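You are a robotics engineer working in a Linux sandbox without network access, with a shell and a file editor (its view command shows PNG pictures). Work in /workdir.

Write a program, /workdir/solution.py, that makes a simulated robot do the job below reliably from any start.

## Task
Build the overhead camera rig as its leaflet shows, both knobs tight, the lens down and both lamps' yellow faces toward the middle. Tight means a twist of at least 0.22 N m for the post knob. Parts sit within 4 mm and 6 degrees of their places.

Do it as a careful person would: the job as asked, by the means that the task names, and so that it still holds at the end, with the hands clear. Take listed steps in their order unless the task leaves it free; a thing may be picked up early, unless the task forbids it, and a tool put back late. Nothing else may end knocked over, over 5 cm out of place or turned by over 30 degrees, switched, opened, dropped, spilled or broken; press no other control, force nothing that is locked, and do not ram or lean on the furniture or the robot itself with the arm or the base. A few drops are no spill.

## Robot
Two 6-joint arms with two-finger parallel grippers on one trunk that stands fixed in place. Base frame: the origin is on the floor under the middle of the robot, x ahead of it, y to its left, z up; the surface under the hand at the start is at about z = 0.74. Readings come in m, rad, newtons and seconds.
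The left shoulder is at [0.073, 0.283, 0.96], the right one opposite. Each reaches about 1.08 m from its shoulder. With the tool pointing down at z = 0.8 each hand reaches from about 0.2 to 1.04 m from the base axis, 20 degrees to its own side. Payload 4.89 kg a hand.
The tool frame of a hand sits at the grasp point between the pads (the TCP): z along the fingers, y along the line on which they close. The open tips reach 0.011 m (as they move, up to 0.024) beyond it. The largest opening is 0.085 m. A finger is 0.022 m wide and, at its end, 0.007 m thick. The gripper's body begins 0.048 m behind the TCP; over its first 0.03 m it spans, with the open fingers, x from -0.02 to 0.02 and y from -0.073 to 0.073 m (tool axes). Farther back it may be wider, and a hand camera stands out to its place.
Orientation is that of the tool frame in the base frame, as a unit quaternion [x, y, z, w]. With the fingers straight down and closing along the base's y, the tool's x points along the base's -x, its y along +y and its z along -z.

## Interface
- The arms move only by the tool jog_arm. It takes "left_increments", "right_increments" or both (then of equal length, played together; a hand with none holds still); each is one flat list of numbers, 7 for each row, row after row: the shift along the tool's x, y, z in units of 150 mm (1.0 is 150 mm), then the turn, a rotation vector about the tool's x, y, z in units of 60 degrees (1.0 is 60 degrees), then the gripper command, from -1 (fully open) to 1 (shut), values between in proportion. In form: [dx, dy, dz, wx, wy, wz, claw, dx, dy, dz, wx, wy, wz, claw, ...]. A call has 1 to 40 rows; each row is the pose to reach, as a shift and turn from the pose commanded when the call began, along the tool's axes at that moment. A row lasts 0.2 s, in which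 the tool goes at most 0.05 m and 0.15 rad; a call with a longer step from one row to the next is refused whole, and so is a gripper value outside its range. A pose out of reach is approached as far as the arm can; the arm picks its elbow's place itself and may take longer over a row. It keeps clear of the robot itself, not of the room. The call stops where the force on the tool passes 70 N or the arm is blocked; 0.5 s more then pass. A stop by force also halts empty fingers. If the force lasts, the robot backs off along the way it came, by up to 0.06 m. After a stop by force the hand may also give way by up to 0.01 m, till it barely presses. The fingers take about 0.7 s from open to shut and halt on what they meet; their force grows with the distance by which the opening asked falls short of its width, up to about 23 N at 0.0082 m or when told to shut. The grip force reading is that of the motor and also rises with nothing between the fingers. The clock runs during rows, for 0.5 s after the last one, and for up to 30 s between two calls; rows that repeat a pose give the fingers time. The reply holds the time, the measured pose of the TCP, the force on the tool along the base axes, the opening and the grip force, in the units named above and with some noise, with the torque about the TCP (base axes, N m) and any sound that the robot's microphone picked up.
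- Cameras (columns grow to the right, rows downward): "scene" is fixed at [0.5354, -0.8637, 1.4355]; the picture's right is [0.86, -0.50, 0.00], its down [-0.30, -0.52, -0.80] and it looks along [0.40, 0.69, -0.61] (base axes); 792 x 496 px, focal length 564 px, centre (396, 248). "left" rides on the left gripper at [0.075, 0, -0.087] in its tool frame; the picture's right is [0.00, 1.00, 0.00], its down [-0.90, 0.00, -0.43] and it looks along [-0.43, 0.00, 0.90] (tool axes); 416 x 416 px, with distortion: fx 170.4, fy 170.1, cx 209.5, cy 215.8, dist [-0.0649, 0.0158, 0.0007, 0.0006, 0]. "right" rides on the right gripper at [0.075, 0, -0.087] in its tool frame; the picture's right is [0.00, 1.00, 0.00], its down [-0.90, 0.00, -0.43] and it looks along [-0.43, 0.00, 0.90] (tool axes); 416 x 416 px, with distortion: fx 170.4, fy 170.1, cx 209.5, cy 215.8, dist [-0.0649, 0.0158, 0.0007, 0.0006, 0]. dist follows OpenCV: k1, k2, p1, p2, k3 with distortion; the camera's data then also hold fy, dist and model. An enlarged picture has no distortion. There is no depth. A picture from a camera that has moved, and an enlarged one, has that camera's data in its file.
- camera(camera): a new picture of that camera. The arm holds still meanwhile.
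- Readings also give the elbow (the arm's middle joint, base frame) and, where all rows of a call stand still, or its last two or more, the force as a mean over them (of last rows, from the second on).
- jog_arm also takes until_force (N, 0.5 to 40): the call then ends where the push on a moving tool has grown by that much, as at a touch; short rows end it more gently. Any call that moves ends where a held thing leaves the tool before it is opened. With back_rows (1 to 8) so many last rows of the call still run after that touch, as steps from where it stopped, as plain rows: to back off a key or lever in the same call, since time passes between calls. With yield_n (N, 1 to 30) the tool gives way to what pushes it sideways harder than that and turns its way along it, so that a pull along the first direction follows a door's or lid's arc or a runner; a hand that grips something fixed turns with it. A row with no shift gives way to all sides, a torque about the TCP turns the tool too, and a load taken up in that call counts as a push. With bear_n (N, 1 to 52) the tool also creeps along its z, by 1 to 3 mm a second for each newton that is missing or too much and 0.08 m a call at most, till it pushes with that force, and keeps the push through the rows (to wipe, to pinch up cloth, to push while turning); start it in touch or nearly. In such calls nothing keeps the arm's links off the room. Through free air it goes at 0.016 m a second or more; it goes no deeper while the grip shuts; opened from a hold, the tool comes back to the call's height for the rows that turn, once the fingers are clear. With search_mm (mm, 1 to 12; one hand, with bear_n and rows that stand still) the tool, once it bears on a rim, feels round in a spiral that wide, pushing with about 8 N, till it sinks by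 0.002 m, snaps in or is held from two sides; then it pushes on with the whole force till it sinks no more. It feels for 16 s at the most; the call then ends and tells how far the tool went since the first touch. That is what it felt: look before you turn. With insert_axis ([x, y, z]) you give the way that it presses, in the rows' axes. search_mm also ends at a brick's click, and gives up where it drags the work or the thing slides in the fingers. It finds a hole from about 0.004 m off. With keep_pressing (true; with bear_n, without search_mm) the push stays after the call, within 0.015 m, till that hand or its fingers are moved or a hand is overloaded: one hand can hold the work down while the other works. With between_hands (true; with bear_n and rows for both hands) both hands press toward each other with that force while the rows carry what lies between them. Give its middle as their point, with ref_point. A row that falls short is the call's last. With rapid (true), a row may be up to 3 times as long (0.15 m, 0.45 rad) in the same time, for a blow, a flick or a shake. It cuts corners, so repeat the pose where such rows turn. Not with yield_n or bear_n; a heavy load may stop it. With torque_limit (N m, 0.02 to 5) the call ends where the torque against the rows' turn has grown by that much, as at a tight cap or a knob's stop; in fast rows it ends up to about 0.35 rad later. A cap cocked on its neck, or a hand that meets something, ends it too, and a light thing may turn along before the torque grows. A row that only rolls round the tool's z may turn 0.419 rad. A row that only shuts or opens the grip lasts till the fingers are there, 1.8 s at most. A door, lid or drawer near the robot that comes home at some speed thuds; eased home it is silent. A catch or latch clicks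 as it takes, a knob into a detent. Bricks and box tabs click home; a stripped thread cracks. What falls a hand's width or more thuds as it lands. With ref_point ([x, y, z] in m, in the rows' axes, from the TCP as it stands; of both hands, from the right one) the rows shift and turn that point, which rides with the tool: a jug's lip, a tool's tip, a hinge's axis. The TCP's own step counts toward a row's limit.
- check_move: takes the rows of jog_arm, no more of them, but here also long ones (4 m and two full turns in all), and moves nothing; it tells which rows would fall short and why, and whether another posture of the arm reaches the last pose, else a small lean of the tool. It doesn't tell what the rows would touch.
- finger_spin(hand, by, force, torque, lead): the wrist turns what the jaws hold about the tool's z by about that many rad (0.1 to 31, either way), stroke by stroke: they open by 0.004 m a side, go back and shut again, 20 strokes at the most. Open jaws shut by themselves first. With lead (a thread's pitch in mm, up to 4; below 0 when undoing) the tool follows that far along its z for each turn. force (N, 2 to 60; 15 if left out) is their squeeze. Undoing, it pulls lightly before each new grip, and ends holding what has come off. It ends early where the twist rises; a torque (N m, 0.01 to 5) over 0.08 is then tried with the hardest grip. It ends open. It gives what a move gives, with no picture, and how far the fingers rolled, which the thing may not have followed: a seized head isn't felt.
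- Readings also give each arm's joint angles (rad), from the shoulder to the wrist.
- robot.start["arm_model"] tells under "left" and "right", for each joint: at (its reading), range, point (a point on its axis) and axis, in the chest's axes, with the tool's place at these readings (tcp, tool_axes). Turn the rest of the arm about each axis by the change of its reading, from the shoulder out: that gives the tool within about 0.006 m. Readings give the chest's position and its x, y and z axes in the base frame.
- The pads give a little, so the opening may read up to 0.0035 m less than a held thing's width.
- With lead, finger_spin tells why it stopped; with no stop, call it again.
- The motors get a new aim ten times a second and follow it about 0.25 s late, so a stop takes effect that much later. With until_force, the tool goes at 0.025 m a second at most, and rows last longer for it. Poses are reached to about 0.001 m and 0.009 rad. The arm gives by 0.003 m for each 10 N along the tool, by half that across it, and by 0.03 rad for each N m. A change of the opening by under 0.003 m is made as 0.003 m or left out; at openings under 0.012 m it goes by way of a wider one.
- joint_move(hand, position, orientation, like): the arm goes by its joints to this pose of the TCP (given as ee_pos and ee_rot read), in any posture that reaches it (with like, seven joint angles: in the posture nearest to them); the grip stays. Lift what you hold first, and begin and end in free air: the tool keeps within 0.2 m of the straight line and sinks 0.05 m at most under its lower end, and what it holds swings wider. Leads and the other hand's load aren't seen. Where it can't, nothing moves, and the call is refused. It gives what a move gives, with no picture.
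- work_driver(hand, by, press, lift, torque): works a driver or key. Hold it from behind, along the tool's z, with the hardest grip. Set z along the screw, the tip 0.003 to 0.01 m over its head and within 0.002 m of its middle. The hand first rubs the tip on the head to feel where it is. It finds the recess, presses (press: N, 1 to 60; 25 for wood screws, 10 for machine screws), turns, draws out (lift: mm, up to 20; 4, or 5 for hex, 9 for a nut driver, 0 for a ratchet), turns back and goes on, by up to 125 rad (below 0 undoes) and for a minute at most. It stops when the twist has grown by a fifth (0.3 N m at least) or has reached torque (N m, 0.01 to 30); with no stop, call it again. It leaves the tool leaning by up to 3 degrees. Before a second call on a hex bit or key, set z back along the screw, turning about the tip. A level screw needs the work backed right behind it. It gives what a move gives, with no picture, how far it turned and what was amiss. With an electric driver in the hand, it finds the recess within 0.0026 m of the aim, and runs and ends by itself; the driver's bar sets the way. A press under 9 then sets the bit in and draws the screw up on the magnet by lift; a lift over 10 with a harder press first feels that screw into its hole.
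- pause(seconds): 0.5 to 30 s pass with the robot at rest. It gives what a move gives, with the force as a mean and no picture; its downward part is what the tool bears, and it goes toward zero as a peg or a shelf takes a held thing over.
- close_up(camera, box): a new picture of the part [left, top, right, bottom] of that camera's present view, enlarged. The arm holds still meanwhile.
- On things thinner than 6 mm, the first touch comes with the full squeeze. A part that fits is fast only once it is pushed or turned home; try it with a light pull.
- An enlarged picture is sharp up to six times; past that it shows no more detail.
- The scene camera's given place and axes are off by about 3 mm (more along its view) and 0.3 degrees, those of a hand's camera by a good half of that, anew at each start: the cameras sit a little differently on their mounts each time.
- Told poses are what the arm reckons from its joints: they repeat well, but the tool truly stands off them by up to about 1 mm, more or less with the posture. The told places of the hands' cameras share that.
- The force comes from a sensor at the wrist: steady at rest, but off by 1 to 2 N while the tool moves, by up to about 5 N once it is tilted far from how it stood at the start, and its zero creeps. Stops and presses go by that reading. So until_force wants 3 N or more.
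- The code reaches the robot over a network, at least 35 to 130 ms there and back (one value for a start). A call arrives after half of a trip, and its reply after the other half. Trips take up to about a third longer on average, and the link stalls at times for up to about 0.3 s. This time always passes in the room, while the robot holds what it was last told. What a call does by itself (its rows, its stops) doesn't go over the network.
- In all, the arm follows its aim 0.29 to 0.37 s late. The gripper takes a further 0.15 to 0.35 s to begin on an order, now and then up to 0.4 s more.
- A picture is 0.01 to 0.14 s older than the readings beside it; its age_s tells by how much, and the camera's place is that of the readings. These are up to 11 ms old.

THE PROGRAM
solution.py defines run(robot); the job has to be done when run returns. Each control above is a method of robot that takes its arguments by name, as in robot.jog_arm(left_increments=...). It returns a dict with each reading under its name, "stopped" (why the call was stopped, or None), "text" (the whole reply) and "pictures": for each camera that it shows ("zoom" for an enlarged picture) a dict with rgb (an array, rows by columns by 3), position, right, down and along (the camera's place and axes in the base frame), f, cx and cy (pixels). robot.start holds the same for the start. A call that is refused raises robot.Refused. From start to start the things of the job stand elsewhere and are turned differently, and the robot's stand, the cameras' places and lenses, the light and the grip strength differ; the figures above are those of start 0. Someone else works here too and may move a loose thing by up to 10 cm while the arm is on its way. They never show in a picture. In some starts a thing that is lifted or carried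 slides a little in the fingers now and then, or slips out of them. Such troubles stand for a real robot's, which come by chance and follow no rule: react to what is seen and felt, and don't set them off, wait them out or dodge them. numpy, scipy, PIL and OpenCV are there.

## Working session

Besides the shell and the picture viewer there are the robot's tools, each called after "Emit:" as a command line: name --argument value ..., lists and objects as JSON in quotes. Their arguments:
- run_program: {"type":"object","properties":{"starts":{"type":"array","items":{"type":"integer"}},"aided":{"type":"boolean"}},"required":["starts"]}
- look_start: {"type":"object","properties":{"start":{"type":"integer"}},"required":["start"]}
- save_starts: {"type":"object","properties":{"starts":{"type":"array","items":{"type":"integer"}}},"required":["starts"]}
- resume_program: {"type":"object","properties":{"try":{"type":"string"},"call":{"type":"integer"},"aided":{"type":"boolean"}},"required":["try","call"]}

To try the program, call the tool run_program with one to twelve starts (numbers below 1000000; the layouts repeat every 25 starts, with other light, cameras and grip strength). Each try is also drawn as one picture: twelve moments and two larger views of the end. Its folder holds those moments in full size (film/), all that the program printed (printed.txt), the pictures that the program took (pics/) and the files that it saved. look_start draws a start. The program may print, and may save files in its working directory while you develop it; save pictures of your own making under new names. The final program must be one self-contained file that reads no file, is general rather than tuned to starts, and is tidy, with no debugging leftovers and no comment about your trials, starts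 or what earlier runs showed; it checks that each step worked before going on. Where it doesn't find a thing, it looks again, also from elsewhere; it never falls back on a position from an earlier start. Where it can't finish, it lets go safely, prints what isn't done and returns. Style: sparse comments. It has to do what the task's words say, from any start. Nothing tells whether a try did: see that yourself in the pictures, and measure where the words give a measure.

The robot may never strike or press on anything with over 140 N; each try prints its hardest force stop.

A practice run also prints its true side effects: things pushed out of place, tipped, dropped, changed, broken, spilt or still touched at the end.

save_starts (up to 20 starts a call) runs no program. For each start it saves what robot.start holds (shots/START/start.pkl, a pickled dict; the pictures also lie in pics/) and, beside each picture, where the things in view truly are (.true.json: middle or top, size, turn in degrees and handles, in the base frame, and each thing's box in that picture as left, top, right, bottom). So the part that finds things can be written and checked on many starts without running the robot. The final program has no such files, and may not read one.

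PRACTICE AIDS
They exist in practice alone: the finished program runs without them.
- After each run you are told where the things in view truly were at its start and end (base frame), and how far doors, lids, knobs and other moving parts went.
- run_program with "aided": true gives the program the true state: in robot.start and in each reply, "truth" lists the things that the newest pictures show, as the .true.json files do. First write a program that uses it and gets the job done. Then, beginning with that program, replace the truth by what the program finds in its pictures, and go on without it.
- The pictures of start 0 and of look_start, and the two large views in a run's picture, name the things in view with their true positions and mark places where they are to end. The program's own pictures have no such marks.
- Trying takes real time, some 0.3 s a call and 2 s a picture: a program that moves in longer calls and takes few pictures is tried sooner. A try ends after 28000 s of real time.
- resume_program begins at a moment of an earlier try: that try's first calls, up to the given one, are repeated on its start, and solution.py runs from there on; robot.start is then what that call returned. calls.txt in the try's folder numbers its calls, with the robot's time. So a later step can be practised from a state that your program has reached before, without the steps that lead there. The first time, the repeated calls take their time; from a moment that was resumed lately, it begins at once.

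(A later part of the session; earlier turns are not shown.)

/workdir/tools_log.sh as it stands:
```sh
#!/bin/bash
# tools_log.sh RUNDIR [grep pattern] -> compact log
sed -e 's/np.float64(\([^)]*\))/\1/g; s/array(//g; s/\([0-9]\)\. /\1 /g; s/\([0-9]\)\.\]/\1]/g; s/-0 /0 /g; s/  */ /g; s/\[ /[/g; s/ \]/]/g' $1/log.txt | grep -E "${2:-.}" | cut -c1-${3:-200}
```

```bash
cd /workdir; echo "== 61"; ./tools_log.sh runs/030_start61 '^\[([0-9][0-9]|1[0-4][0-9])\]' 190 | head -24; echo "== 75"; ./tools_log.sh runs/030_start75 'BLOCK|CLEAR|PRINT|set down' 100 | head -16; echo "== 76"; ./tools_log.sh runs/030_start76 '^\[(1[4-9][0-9]|[23][0-9][0-9]|4[0-3][0-9])\]' 170 | grep -v " last " | head -50
```

```text
== 61
[48] found 15
[48] BLOCKER bar
[54] loose bar [0.6, 0.52] [0.5 -0.4 0.2 0 0 -2.2]
[56] last 0.82 345
[60] grip right 0.0499 0.05 [-0.1 0 -0.6 -1.1 -0.3 2.3]
[62] load SUNK [0.24, 0.79, 0.8] [-0.2 0 -3.8 0.2 -7.4 1.6] 0.0499
[63] TEXT ['heard: thud', 'stopped in row 12 (right hand): the held thing left the tool; the commanded pose is now the measured one']
[63] STOP jog_arm stopped in row 12 (right hand): the held thing left the tool; the commanded pose is now the measured one
[66] wide 0.34 223 False [40.5 -1.6 -52.3 -29.5 -457.4 14.6]
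[66] load SLID [0.07, 0.11, 0.18] [4.6 -0.1 6.2 -0.3 120.2 1.7] 0.0271
[66] PRINT Trouble: the bar does not show in the fingers
[67] aside failed the bar has left the fingers
[116] gone dish 0.04
[116] gone knob 0.06
[116] rough [('dish', 0.66, [1002.7, -288.3, 756.7]), [0., 0., 1])), ('bar', 0.34, [776.3, -221.7, 767.7]), [-0.1, 0 , 1]))]
[144] found [('bar', 0.4, [776.5, -222 , 767.5]), [-0.1, 0 , 1])), ('dish', 0.65, [1003 , -288.8, 756]), [0., -0., 1]))]
[144] PRINT Trouble: not found: knob
== 75
[48] BLOCKER bar
[67] set down -0.0007 [-0.4 0.1 -0.6]
[74] BLOCKER bar
[93] set down 0.0001 [-0.2 0.3 -1.3]
[100] BLOCKER bar
[124] set down -0.0003 [-0.1 -0.4 -1.8]
[131] BLOCKER bar
[131] CLEAR cradle
[150] set down -0.0004 [0 0 0.7]
[157] BLOCKER bar
[157] CLEAR dish
[176] set down 0.0008 [0.1 0.6 1.5]
[183] BLOCKER bar
[183] PRINT Trouble: the bar cannot be taken as it lies
[229] BLOCKER bar
[229] PRINT Trouble: the bar cannot be taken as it lies
== 76
[143] base 0.57 [823.4 -90.7 740.3] -84.0769
[143] FETCH knob 1.1854
[150] loose knob [0.26] [0.3 -0.8 0 0 0 24.3]
[160] grip right 0.0381 0.0384 [0.2 0.2 -0.3 -1.4 1.4 3]
[162] load SUNK [0.45, 0.61, 0.62] [-0.1 -0.2 0.4 -7.4 10.6 -6.3] 0.0381
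[163] STOP jog_arm stopped in row 16 (right hand): the held thing left the tool; the commanded pose is now the measured one
[163] PRINT Trouble: the knob has left the fingers
[212] rough [('knob', 0.39, [833.9, -457.8, 752]), [-0., -0., -1]))]
[228] found [('knob', 0.39, [834.1, -457.6, 753.4]), [0.1, -0.2, -1]))]
[228] FETCH knob 1.4111
[234] loose knob [0.35] [1.4 -0.6 -0.7 0 0 4.8]
[240] grip right 0.0381 0.0384 [0.1 0 -0.4 -0.5 -0.3 4.3]
[242] load SUNK [0.1, 0.53, 0.53] [0.2 0.2 1 4.3 16.7 -2.7] 0.0381
[244] load [0.58, 0.59, 0.59] [0 0.1 0 0.4 -0.1 13.1] 0.0381
[246] load [0.6, 0.61, 0.61] [0 0 0 0.1 -0.2 9.3] 0.0381
[247] set down -0.0005 [0 -2.4 0.8]
[254] loose knob [0.38] [-0.2 -0.9 -0.9 0 0 11.6]
[254] FETCH knob 4.8402
[260] loose knob [0.37] [-1.1 0.4 0.6 33 6.9 7.2]
[266] grip right 0.0364 0.0374 [-0.2 0.3 -0.5 2.7 1.5 -3.3]
[268] load SUNK [0.37, 0.48, 0.49] [0.3 -0.1 -0.5 10.7 9.7 -1.7] 0.0364
[270] load [0.53, 0.56, 0.54] [0 0 0 0.1 0 -17] 0.0364
[272] load [0.56, 0.57, 0.55] [0 0 0 0.2 0 -20.3] 0.0364
[273] set down 0.0004 [0.6 -1.4 1.5]
[276] PRINT Trouble: the knob is not upright yet
[322] rough [('knob', 0.52, [840 , -519.2, 749.1]), [0., 0., -1]))]
[330] found [('knob', 0.53, [839.5, -519.4, 749.5]), [0., 0., -1]))]
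[330] FETCH knob 5.9862
[336] loose knob [0.35] [0.8 0.9 0.1 0 0 -0.7]
[342] grip right 0.0364 0.0374 [0 0.4 0.1 -2.8 -1.5 -4.2]
[344] load [0.55, 0.57, 0.57] [-0.1 0 0 -0.1 0 -0.7] 0.0364
[346] load [0.56, 0.59, 0.6] [0 0 -0.1 -0.1 0.1 -2.1] 0.0364
[348] load [0.57, 0.62, 0.63] [0 0 -0.1 0.4 0 -2] 0.0364
[349] set down 0.001 [-1.4 -1.7 0.8]
[350] TEXT ['heard: thud']
[352] PRINT Trouble: the knob is not upright yet
[398] rough []
[406] found []
[406] PRINT Trouble: not found: knob
```

```bash
cd /workdir && ls && wc -l src/*
```

```text
__pycache__
build.sh
colours.pkl
dev_colour.py
dev_colour2.py
dev_common.py
dev_detect.py
dev_dims.py
dev_dims2.py
dev_mosaic.py
dev_pads.py
dev_plan.py
dev_tail.py
dims.pkl
exp
par.sh
pics
runs
scenes
shots
solution.py
src
start0
sub.py
tools_fits.py
tools_log.sh
tools_map.py
tools_resume.py
tools_sheet.py
tools_strip.py
tools_truth.py
tools_vis.py
true_poses.pkl
versions
    94 src/10_geometry.py
   140 src/20_shape.py
   182 src/30_parts.py
   100 src/35_kinematics.py
   196 src/40_fit.py
   287 src/45_detect.py
   172 src/50_arm.py
   237 src/55_plan.py
   276 src/60_layout.py
   329 src/70_hands.py
   283 src/80_job.py
  2296 total
```

```bash
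cd /workdir && cat src/55_plan* src/60_layout*
```

```text
# ---------------------------------------------------------------- free ways and grips

FAR = 0.06
BACK = 0.045
SLACKS = (0.024, 0.014, 0.008)


def arm_balls(side, q, balls):
    T, links = forward(side, q)
    return np.concatenate([apply(T, balls[:, :3]), links], axis=-2), np.r_[balls[:, 3], LINK_RADII]


def gap_to_parts(centres, radii, parts):
    points = centres.reshape(-1, 3)
    room = np.broadcast_to(radii + FAR, centres.shape[:-1]).flatten()
    for part in parts:
        shape = part.kind.shape
        near = np.flatnonzero(norm(points - part.middle) < room + norm(shape.bounds[1] - part.kind.middle))
        room[near] = np.minimum(room[near], shape.distance(apply(inverse(part.T), points[near])))
    return (room.reshape(centres.shape[:-1]) - radii).min(-1)


def gap_to_table(centres, radii, table):
    return (table.distance(centres) - radii).min(-1)


def gap_to_balls(centres, radii, others, other_radii):
    large, other_large = radii > 0.013, other_radii > 0.013
    apart = norm(centres[..., large, None, :] - others[..., None, other_large, :])
    return (apart - radii[large, None] - other_radii[other_large]).min((-1, -2))


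class Space:
    """The room round an arm with its load."""

    def __init__(self, arm, table, parts, other):
        self.side, self.balls, self.table, self.parts = arm.side, arm.balls, table, parts
        self.other = arm_balls(other.side, other.joints, other.balls)
        self.load = None if arm.load is None else apply(arm.held, arm.load.kind.middle)[None]
        self.margins = (0.025, 0.01) if arm.load is None else (0.035, 0.022, 0.01, 0.005)

    def gaps(self, q):
        """To the parts, the table and the other arm; and how well an empty hand keeps high, or a load over the table."""
        centres, radii = arm_balls(self.side, q, self.balls)
        if self.load is None:
            care = (centres[..., 2] - radii).min(-1) - TABLE - 0.075
        else:
            care = 0.4 * self.table.inside(apply(forward(self.side, q)[0], self.load)[..., 0, :]) - 0.005
        return np.stack([gap_to_parts(centres, radii, self.parts), gap_to_table(centres, radii, self.table),
                         gap_to_balls(centres, radii, *self.other) - 0.02, care], axis=-1)

    def allows(self, tools, margin):
        q, spare = solve_joints(self.side, tools)
        return (spare > 0) & (self.gaps(q)[..., :3].min(-1) > margin)


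class Router:
    """A way through free air, in straight stretches of the joints."""

    def __init__(self, space, start, goal):
        self.side, self.balls, self.gaps, self.margins = space.side, space.balls, space.gaps, space.margins
        self.slopes = np.array([0.15, 0.15, 0.15, 0.4 if space.load is None else 0.05])
        self.tools = np.array([start, goal])
        self.ends, spare = solve_joints(self.side, self.tools)
        self.end_gaps = self.gaps(self.ends)
        if spare[1] < -6 * MM or self.end_gaps[1, :3].min() < -MM:
            raise Trouble("the hand has no room where it is to go")

    def clear(self, q, margin):
        away = norm(forward(self.side, q)[0][:, None, :3, 3] - self.tools[:, :3, 3])
        needed = (self.end_gaps - 1.5 * MM + away[..., None] * self.slopes).min(1)
        return np.all(self.gaps(q) >= np.minimum(needed, margin), axis=-1)

    def stretch(self, a, b, step):
        centres = arm_balls(self.side, np.linspace(a, b, 5), self.balls)[0]
        return np.linspace(a, b, int(norm(np.diff(centres, axis=0)).max(1).sum() / step) + 2)

    def stations(self):
        tools = []
        for share, turn in itertools.product((0, 0.5, 1), repeat=2):
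            T = forward(self.side, self.ends[0] + turn * (self.ends[1] - self.ends[0]))[0]
            T[:3, 3] = self.tools[0, :3, 3] + share * (self.tools[1, :3, 3] - self.tools[0, :3, 3])
            inward = unit((shoulder(self.side) - T[:3, 3]) * [1, 1, 0])
            tools += [shifted(T, Z * rise + inward * back)
                      for rise in (0.0, 0.03, 0.07, 0.12, 0.19, 0.27) for back in (0, 0.06, 0.14, 0.24)]
        tools = np.array(tools)
        chance = np.random.default_rng(0)
        tools = np.concatenate([tools, shifted(tools, chance.normal(0, 0.06, (len(tools), 3)))])
        q, spare = solve_joints(self.side, tools)
        return q[(spare > 0) & (tools[:, 0, 3] > 0.36)]

    def corners(self, margin):
        if self.clear(self.stretch(*self.ends, 0.008), margin).all():
            return self.ends
        stations = self.stations()
        nodes = np.vstack([self.ends, stations[self.clear(stations, margin)]])
        places = np.c_[forward(self.side, nodes)[0][:, :3, 3], 0.1 * nodes[:, 3:]]
        lengths = norm(places[:, None] - places) + 0.05
        checked = set()
        for _ in range(400):
            before = dijkstra(lengths, indices=1, return_predecessors=True)[1]
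            if before[0] < 0:
                break
            way = [0]
            while way[-1] != 1:
                way.append(before[way[-1]])
            for i, j in zip(way, way[1:]):
                if (i, j) not in checked and not self.clear(self.stretch(nodes[i], nodes[j], 0.012), margin).all():
                    near = np.outer(*(np.exp(-norm(places - places[k]) / 0.07) for k in (i, j)))
                    lengths += 0.25 * (near + near.T) * (lengths > 0)
                    lengths[i, j] = lengths[j, i] = 0
                    break
                checked.add((i, j))
            else:
                return nodes[way]
        return None

    def rows(self):
        """Tool poses for the way, closer together where it is narrow."""
        corners = next((way for way in map(self.corners, self.margins) if way is not None), None)
        if corners is None:
            raise Trouble("there is no free way")
        rows = []
        for a, b in zip(corners, corners[1:]):
            q = self.stretch(a, b, 0.003)
            tools = forward(self.side, q)[0]
            moves = untwist(inverse(tools[:-1]) @ tools[1:])
            room = ndimage.minimum_filter1d(self.gaps(q)[1:, :3].min(1), 11)
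            pace = np.clip(0.008 + 0.6 * room, 0.008, 0.042)
            time = np.cumsum(np.maximum(norm(moves[:, :3]) / pace, norm(moves[:, 3:]) / (pace * 3)) + 1e-9)
            at = np.interp(np.linspace(0, time[-1], int(time[-1]) + 2)[1:], np.r_[0, time], np.linspace(0, 1, len(q)))
            rows += [*forward(self.side, a + at[:, None] * (b - a))[0], tools[-1], tools[-1]]
        return rows


@dataclass
class Grips:
    poses: np.ndarray
    widths: np.ndarray
    costs: np.ndarray


def make_grips(shape, pinches):
    found = []
    for pinch in pinches:
        axis = np.array(pinch.axis, float)
        down = unit(axis * axis[2] - Z) if abs(axis[2]) < 0.9 else X
        balls = hand_balls(round(pinch.width))
        body, tips = balls[balls[:, 3] > 0.01], balls[balls[:, 3] < 0.005, :3] * [1, 0, 1]
        for flip, angle, reach in itertools.product((1, -1), pinch.angles, pinch.reaches):
            z = rot(axis * angle * DEG) @ down
            G = pose(np.stack([np.cross(flip * axis, z), flip * axis, z], axis=1),
                     np.array(pinch.point) * MM - z * (tip(pinch.width * MM) - reach * MM))
            bite = -shape.distance(apply(G, tips)).min() / MM
            if bite > 0.9 and (shape.distance(apply(G, body[:, :3])) - body[:, 3]).min() > 2 * MM:
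                found.append((G, pinch.width * MM, pinch.cost + 0.03 * (pinch.reaches[0] - reach) + 0.15 * max(0, 2.5 - bite)))
    return Grips(*map(np.array, zip(*found)))


@lru_cache
def grips_of(kind):
    return make_grips(kind.shape, kind.pinches)


def backed(T, by=BACK):
    return shifted(T, -by * T[..., :3, 2])


@dataclass
class Access:
    """For each grip on a part at some place: the cost of having the tool there, its pose and its opening."""
    costs: np.ndarray
    tools: np.ndarray
    openings: np.ndarray


def tool_access(side, tools, widths, rise, table, parts, supports=(), lenience=0.0):
    """Costs and openings for tool poses that are come to along the fingers and left upward, or the reverse."""
    stops = np.stack([tools, backed(tools, BACK / 2), backed(tools), shifted(tools, Z * rise / 2), shifted(tools, Z * rise)], 1)
    q, spare = solve_joints(side, stops)
    spare[:, 1:3] += [2 * MM, 4 * MM]
    costs, openings = np.full(len(tools), np.inf), np.zeros(len(tools))
    others = [part for part in parts if part not in supports]
    possible = (spare.min(1) > -3 * lenience) & (tools[:, 2, 2] < 0.1) & (np.ptp(q[..., 5], axis=1) < 1)
    possible &= tools[:, 2] @ [0.075, 0, -0.087, 1] > TABLE + 0.02
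    for width in np.unique(widths):
        chosen = np.flatnonzero(possible & (widths == width))
        shut = arm_balls(side, q[chosen], hand_balls(round(width / MM)))
        low = np.minimum(gap_to_table(*shut, table), gap_to_parts(*shut, supports)).min(1, initial=1)
        body = (shut[0][..., shut[1] > 0.01, :], shut[1][shut[1] > 0.01])
        narrow = np.minimum(gap_to_parts(*shut, others), gap_to_table(*body, table) - 4 * MM).min(1, initial=1)
        keep = np.minimum(low - 1.4 * MM, narrow - 2.5 * MM) > -lenience
        chosen, narrow = chosen[keep], narrow[keep]
        for slack in SLACKS:
            opening = min(OPEN, width + slack)
            wide = arm_balls(side, q[chosen, :3], hand_balls(round(opening / MM)))
            low = np.minimum(gap_to_table(*wide, table), gap_to_parts(*wide, supports)).min(1, initial=1)
            room = np.minimum(narrow, gap_to_parts(*wide, others).min(1, initial=1))
            cost = 80 * (np.maximum(0.012 - room, 0) + 0.4 * (SLACKS[0] - slack)) ** 1.2
            cost = np.where(np.minimum(low - 1.4 * MM, room - 2.5 * MM) > -lenience, cost, np.inf)
            better = cost < costs[chosen]
            costs[chosen[better]], openings[chosen[better]] = cost[better], opening
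    lean = np.arccos(np.clip(-tools[:, 2, 2], -1, 1))
    strain = 15 * np.maximum(0.02 - spare.min(1), 0) + 0.04 * np.abs(q[:, 0, 5]) + 0.3 * q[:, 0, 4] ** 2
    return costs + 0.5 * lean ** 2 + strain, openings


def access(side, kind, T, rise, table, parts, supports=(), allowed=None):
    grips = grips_of(kind)
    chosen = np.arange(len(grips.costs)) if allowed is None else np.flatnonzero(allowed)
    tools = T @ kind.symmetries[:, None] @ grips.poses[chosen]
    costs, openings = (values.reshape(tools.shape[:2]) for values in tool_access(
        side, tools.reshape(-1, 4, 4), np.tile(grips.widths[chosen], kind.turns), rise, table, parts, supports))
    best = costs.argmin(0), np.arange(len(chosen))
    out = Access(np.full(len(grips.costs), np.inf), np.zeros_like(grips.poses), np.zeros(len(grips.costs)))
    out.costs[chosen], out.tools[chosen], out.openings[chosen] = costs[best], tools[best], openings[best]
    return out


@dataclass
class Carry:
    """One arm takes a part with the tool at one pose and lets go of it at another."""
    cost: float
    side: int
    width: float
    take: np.ndarray
    take_opening: float
    put: np.ndarray


def best_carry(side, kind, take, put):
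    grips = grips_of(kind)
    costs = grips.costs + take.costs + put.costs
    k = costs.argmin()
    return Carry(costs[k], side, grips.widths[k], take.tools[k], take.openings[k], put.tools[k])


# ---------------------------------------------------------------- the leaflet, and where things are to go

LIFT = 0.03
HOVER = 0.014
SAG = 4 * MM


@dataclass(eq=False)
class Seat:
    kind: Kind
    on: "Seat"
    T: np.ndarray
    part: Part = None
    studs: tuple = ()
    tight: bool = False

    @property
    def done(self):
        return self.part is not None and (self.tight or self.kind.name != "knob")

    def nominal(self, base):
        return base if self.on is None else self.on.nominal(base) @ self.T

    @property
    def rise(self):
        return self.kind.depth * MM + HOVER


def leaflet():
    """The seats in the order of the steps. On the base, x points to the right and y to the back."""
    def seat(name, on, x, y, z, yaw=0):
        seats.append(Seat(KINDS[name], on, flat(x * MM, y * MM, z * MM, yaw * DEG)))
        return seats[-1]

    seats = []
    base = seat("base", None, 0, 0, 0)
    seat("dish", base, 0, 20, 12)
    lamps = [seat("lamp", base, side * 105, -35, 12, -side * 90) for side in (-1, 1)]
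    for lamp in lamps:
        seat("hood", lamp, 0, 0, 52)
    posts = [seat("post", base, side * 150, 20, 12) for side in (-1, 1)]
    bar = seat("bar", base, 0, 20, 182)
    bar.studs = posts
    for post in posts:
        seat("knob", post, 0, 0, 180)
    seat("camera", seat("cradle", bar, 0, 0, 10), 0, 0, -14)
    seat("windscreen", seat("microphone", bar, 100, 0, 10), 0, 0, 40)
    return seats


SOCKETS = np.array([[-150, 20, 28], [150, 20, 28]]) * MM
SIDES = (1, -1)


def shoulder_distance(points):
    return np.min([norm((points - shoulder(side))[..., :2]) for side in SIDES], axis=0)


def is_upright(tools):
    return tools[..., 2, 2] < -0.999


class Layout:
    """What stands where, and plans that follow from that."""

    def __init__(self):
        self.table = Table()
        self.parts = []
        self.seats = leaflet()
        self.traces = {}

    @property
    def base(self):
        return self.seats[0].part

    @property
    def rig(self):
        return [seat.part for seat in self.seats if seat.part]

    @property
    def loose(self):
        return [part for part in self.parts if part not in self.rig]

    @property
    def missing(self):
        return [kind for kind in KINDS.values() for _ in range(kind.count - sum(p.kind is kind for p in self.parts))]

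    def last_seat(self, kind):
        return [seat for seat in self.seats if seat.kind is kind][-1]

    def besides(self, part):
        return [other for other in self.parts if other is not part]

    def forget(self, part):
        self.parts = self.besides(part)
        self.traces[part.kind] = part.middle

    def move(self, part, T):
        """Gives a part a new pose, and with it all that is mounted on it."""
        for seat in self.seats:
            if seat.part and seat.on and seat.on.part is part:
                self.move(seat.part, T @ inverse(part.T) @ seat.part.T)
        part.T = trued(T)

    def at_step(self, seat, base, part):
        """The rig and the other loose parts as they will stand when it is this seat's turn."""
        earlier = self.seats[:self.seats.index(seat)]
        gone = [kind for kind in KINDS.values() if all(s in earlier for s in self.seats if s.kind is kind)]
        rig = [Part(s.kind, s.nominal(base)) for s in earlier]
        return rig, [other for other in self.loose if other is not part and other.kind not in gone]

    def takes(self, part, T, parts, allowed=None):
        return {side: access(side, part.kind, T, LIFT, self.table, parts,
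                             allowed=None if allowed is None else np.isfinite(allowed[side].costs)) for side in SIDES}

    def puts(self, seat, base, rig, loose):
        supports = [part for part in rig if part.kind is seat.on.kind]
        allowed = is_upright(grips_of(seat.kind).poses) if seat.kind.name == "knob" else None
        return {side: access(side, seat.kind, seat.nominal(base), seat.rise, self.table, rig + loose, supports, allowed)
                for side in SIDES}

    @staticmethod
    def carry(kind, takes, puts):
        return min((best_carry(side, kind, takes[side], puts[side]) for side in SIDES), key=lambda carry: carry.cost)

    def direct(self, part, seat, base):
        rig, loose = self.at_step(seat, base, part)
        puts = self.puts(seat, base, rig, loose)
        return self.carry(part.kind, self.takes(part, part.T, rig + loose, puts), puts)

    def order_twins(self):
        """Of two like seats, the one farther from the parts comes first, so that the other is not in the way."""
        def rank(seat):
            places = [part.middle for part in self.parts if part.kind is seat.kind]
            return list(KINDS).index(seat.kind.name), -norm(seat.nominal(self.base.T)[:3, 3] - np.mean(places, axis=0))
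        self.seats = sorted(self.seats, key=rank)

    def pairing(self, kind):
        """The open seats of a kind, each with the loose part that suits it best and the direct carry."""
        seats = [seat for seat in self.seats if seat.kind is kind and not seat.part]
        parts = [part for part in self.loose if part.kind is kind]
        carries = {(seat, part): self.direct(part, seat, self.base.T) for seat in seats for part in parts}
        order = min(itertools.permutations(parts), key=lambda order: sum(
            min(carries[pair].cost, 4) * weight for pair, weight in zip(zip(seats, order), (1.05, 1))))
        return [(seat, part, carries[seat, part]) for seat, part in zip(seats, order)]

    def shut_in(self, part, seat):
        """Whether the rig will be in the way of the hand that fetches a part when its turn comes."""
        if part.middle[0] > self.base.middle[0] and self.direct(part, seat, self.base.T).cost > 2:
            return True
        takes = self.takes(part, part.T, sum(self.at_step(seat, self.base.T, part), []))
        return min((take.costs + grips_of(part.kind).costs).min() for take in takes.values()) > 1.5

    def free_places(self, part, goal, parts, rest):
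        """Poses on the table with room round them, the handiest first."""
        kind = part.kind
        spots = np.array(list(itertools.product(np.arange(0.63, 1.0, 0.015), np.arange(-0.62, 0.5, 0.02))))
        turns = kind.turns if abs(rot(rest)[2, 2]) > 0.9 else 1
        yaws = [0.0] if turns > 4 else np.arange(0, 2 * np.pi / turns, np.pi / 6)
        turned = twist(np.outer(yaws, [0, 0, 0, 0, 0, 1])) @ kind.resting(rest)
        places = shifted(np.tile(turned, (len(spots), 1, 1)), np.repeat(np.c_[spots, np.full(len(spots), TABLE)], len(yaws), 0))
        balls = kind.shape.balls[::1 + len(kind.shape.balls) // 50]
        centres = apply(places, np.vstack([balls[:, :3], kind.shape.corners[:4]]))
        radii = np.r_[balls[:, 3], np.zeros(4)]
        middles = apply(places, kind.middle[None])[:, 0]
        keep = self.table.covers(centres, 8 * MM).all(1) & (shoulder_distance(middles) < 0.9)
        places, centres, middles = places[keep], centres[keep], middles[keep]
        room = np.minimum(gap_to_parts(centres, radii, parts), self.table.clutter(centres).min(1) - 0.02)
        costs = 25 * np.maximum(0.05 - room, 0) + 0.7 * norm(middles - part.middle) + 0.7 * norm(middles - goal[:3, 3])
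        costs += 5 * np.maximum(0.67 - middles[:, 0], 0) + 5 * np.maximum(shoulder_distance(middles) - 0.8, 0)
        costs[room < 0.014] = np.inf
        while len(costs) and np.isfinite(costs.min()):
            k = costs.argmin()
            yield costs[k], places[k]
            alike = np.sum(places[:, :3, :3] * places[k, :3, :3], axis=(1, 2)) > 2.9
            costs[(norm(middles - middles[k]) < 0.05) & alike] = np.inf
            costs += 0.15 * alike + 0.15 * (norm(middles - middles[k]) < 0.05)

    def staging(self, part, seat, base, keep_out=()):
        """The cheapest way to set a part down out of the way, lying so that it can later go to its seat."""
        rig, loose = self.at_step(seat, base, part)
        kind, now = part.kind, self.besides(part)
        takes, puts = self.takes(part, part.T, now), self.puts(seat, base, rig, loose)
        best = np.inf, None, None
        for rest in kind.rests[:kind.rest_of(part.T) + 1]:
            usual = rest is kind.rests[0]
            places = self.free_places(part, seat.nominal(base), [*now, *keep_out, *rig[:1]], rest)
            for tried, (cost, place) in enumerate(itertools.islice(places, 60 if usual else 24)):
                if best[0] < 1 + 0.15 * tried:
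                    break
                first = self.carry(kind, takes, self.takes(part, shifted(place, Z * SAG * (not usual)), now, takes))
                if cost + first.cost < best[0]:
                    later = self.carry(kind, self.takes(part, place, rig + loose, puts), puts).cost
                    cost += first.cost + (later if usual else min(later, 4))
                    best = min(best, (cost, first, place), key=lambda option: option[0])
            if best[1]:
                break
        return best

    def clearing(self, part):
        """A loose neighbour of a part that is hemmed in, with a way to set it down elsewhere."""
        balls = part.kind.shape.balls
        gaps = {other: gap_to_parts(apply(part.T, balls[:, :3]), balls[:, 3], [other]) for other in self.loose}
        for other in sorted(gaps, key=gaps.get):
            if other is not part and gaps[other] < FAR:
                _, carry, place = self.staging(other, self.last_seat(other.kind), self.base.T, [Part(self.base.kind, flat(*part.middle))])
                if carry:
                    return other, carry, place
        raise Trouble(f"the {part.kind.name} cannot be taken as it lies")

    def base_way(self):
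        """Poses through which to slide the base so that its knobs come within reach, and what lies in that way."""
        start = pulled = self.base.T
        along = start[:3, 0] * -np.sign(start[0, 0])
        while shoulder_distance(apply(pulled, SOCKETS)).max() > 0.985 and abs(along[0]) > 0.5:
            pulled = shifted(pulled, 0.02 * along)
        yaws = [turn + tilt * DEG for turn in (np.pi / 2, -np.pi / 2) for tilt in (-6, 0, 6)
                if abs(wrap(turn - yaw_of(start))) < 2.1]
        goals = np.array([start] + [flat(x, y, start[2, 3], yaw) for x in np.arange(0.74, 0.88, 0.01)
                                    for y in np.arange(-0.16, 0.13, 0.01) for yaw in yaws])
        knobs = apply(goals, SOCKETS)
        goals = goals[(shoulder_distance(knobs).max(1) < 0.853) & (shoulder_distance(knobs.mean(1)) < 0.88)]
        outline = np.c_[rectangle(170, 70, 6) * MM]
        options = []
        for goal in goals:
            way = np.concatenate([between(start, pulled, np.linspace(0, 1, 4)), between(pulled, goal, np.linspace(0, 1, 9))])
            corners = apply(way, outline)
            if self.table.covers(corners, 5 * MM).all() and self.table.clutter(corners).min() > 0.012:
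                travel = norm(corners[-1] - corners[0]).max()
                gaps = [self.gap_to_way(part, way) for part in self.loose] if travel > MM else []
                blockers = [part for part, gap in zip(self.loose, gaps) if gap < 0.014]
                tight = sum(30 * (0.03 - gap) for gap in gaps if 0.014 <= gap < 0.03)
                strain = 50 * max(0.0, shoulder_distance(apply(goal, SOCKETS)).max() - 0.845)
                options.append((len(blockers) + 4 * travel + tight + strain, pulled, goal, way, blockers))
        if not options:
            raise Trouble("the base cannot be brought within reach")
        return min(options, key=lambda option: option[0])[1:]

    def gap_to_way(self, part, way):
        balls = part.kind.shape.balls
        local = np.abs(apply(inverse(way), apply(part.T, balls[:, :3]))[..., :2])
        gaps = (norm(np.maximum(local - [0.17, 0.07], 0)) - balls[:, 3]).min(1)
        return min(gaps[-1] - (6 * MM if part.kind.name == "bar" else 0), gaps.min() + 6 * MM)

    def socket_grips(self, side, socket, way):
        """Tool poses along the way, and what each grip costs up to each of its poses."""
        grips = make_grips(self.base.kind.shape, [Pinch(SOCKETS[socket] / MM, axis, 30.8, (9, 5)) for axis in (X, Y)])
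        tools = way[:, None] @ grips.poses
        costs, openings = (values.reshape(tools.shape[:2]) for values in tool_access(
            side, tools.reshape(-1, 4, 4), np.tile(grips.widths, len(way)), 0.0, self.table, self.besides(self.base)))
        roll = solve_joints(side, tools)[0][..., 5]
        costs[1:][np.abs(np.diff(roll, axis=0)) > 1] = np.inf
        return tools, np.maximum.accumulate(costs + grips.costs, axis=0), openings

    def drag(self, goal, hands):
        """For the longest stretch toward the goal that one hold allows: each side's tool poses and openings."""
        way = between(self.base.T, goal, np.linspace(0, 1, 7))
        grips = {key: self.socket_grips(*key, way) for key in itertools.product(SIDES, (0, 1))}
        teams = [((1, 0), (-1, 1)), ((1, 1), (-1, 0))] if hands == 2 else [(key,) for key in grips]
        for last in range(len(way) - 1, 0, -1):
            options = []
            for team in teams:
                for choice in itertools.product(*[np.argsort(grips[key][1][last])[:8] for key in team]):
                    cost = sum(grips[key][1][last, k] for key, k in zip(team, choice))
                    options.append((cost, {key[0]: (grips[key][0][:last + 1, k], grips[key][2][:last + 1, k])
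                                           for key, k in zip(team, choice)}))
            for cost, holds in sorted(options, key=lambda option: option[0]):
                if not np.isfinite(cost):
                    break
                bodies = [arm_balls(side, solve_joints(side, np.concatenate([tools, backed(tools)]))[0], hand_balls(60))
                          for side, (tools, _) in holds.items()]
                if hands == 1 or gap_to_balls(*bodies[0], *bodies[1]).min() > 0.03:
                    return way[:last + 1], holds
        raise Trouble("the base cannot be taken by its sockets")
```

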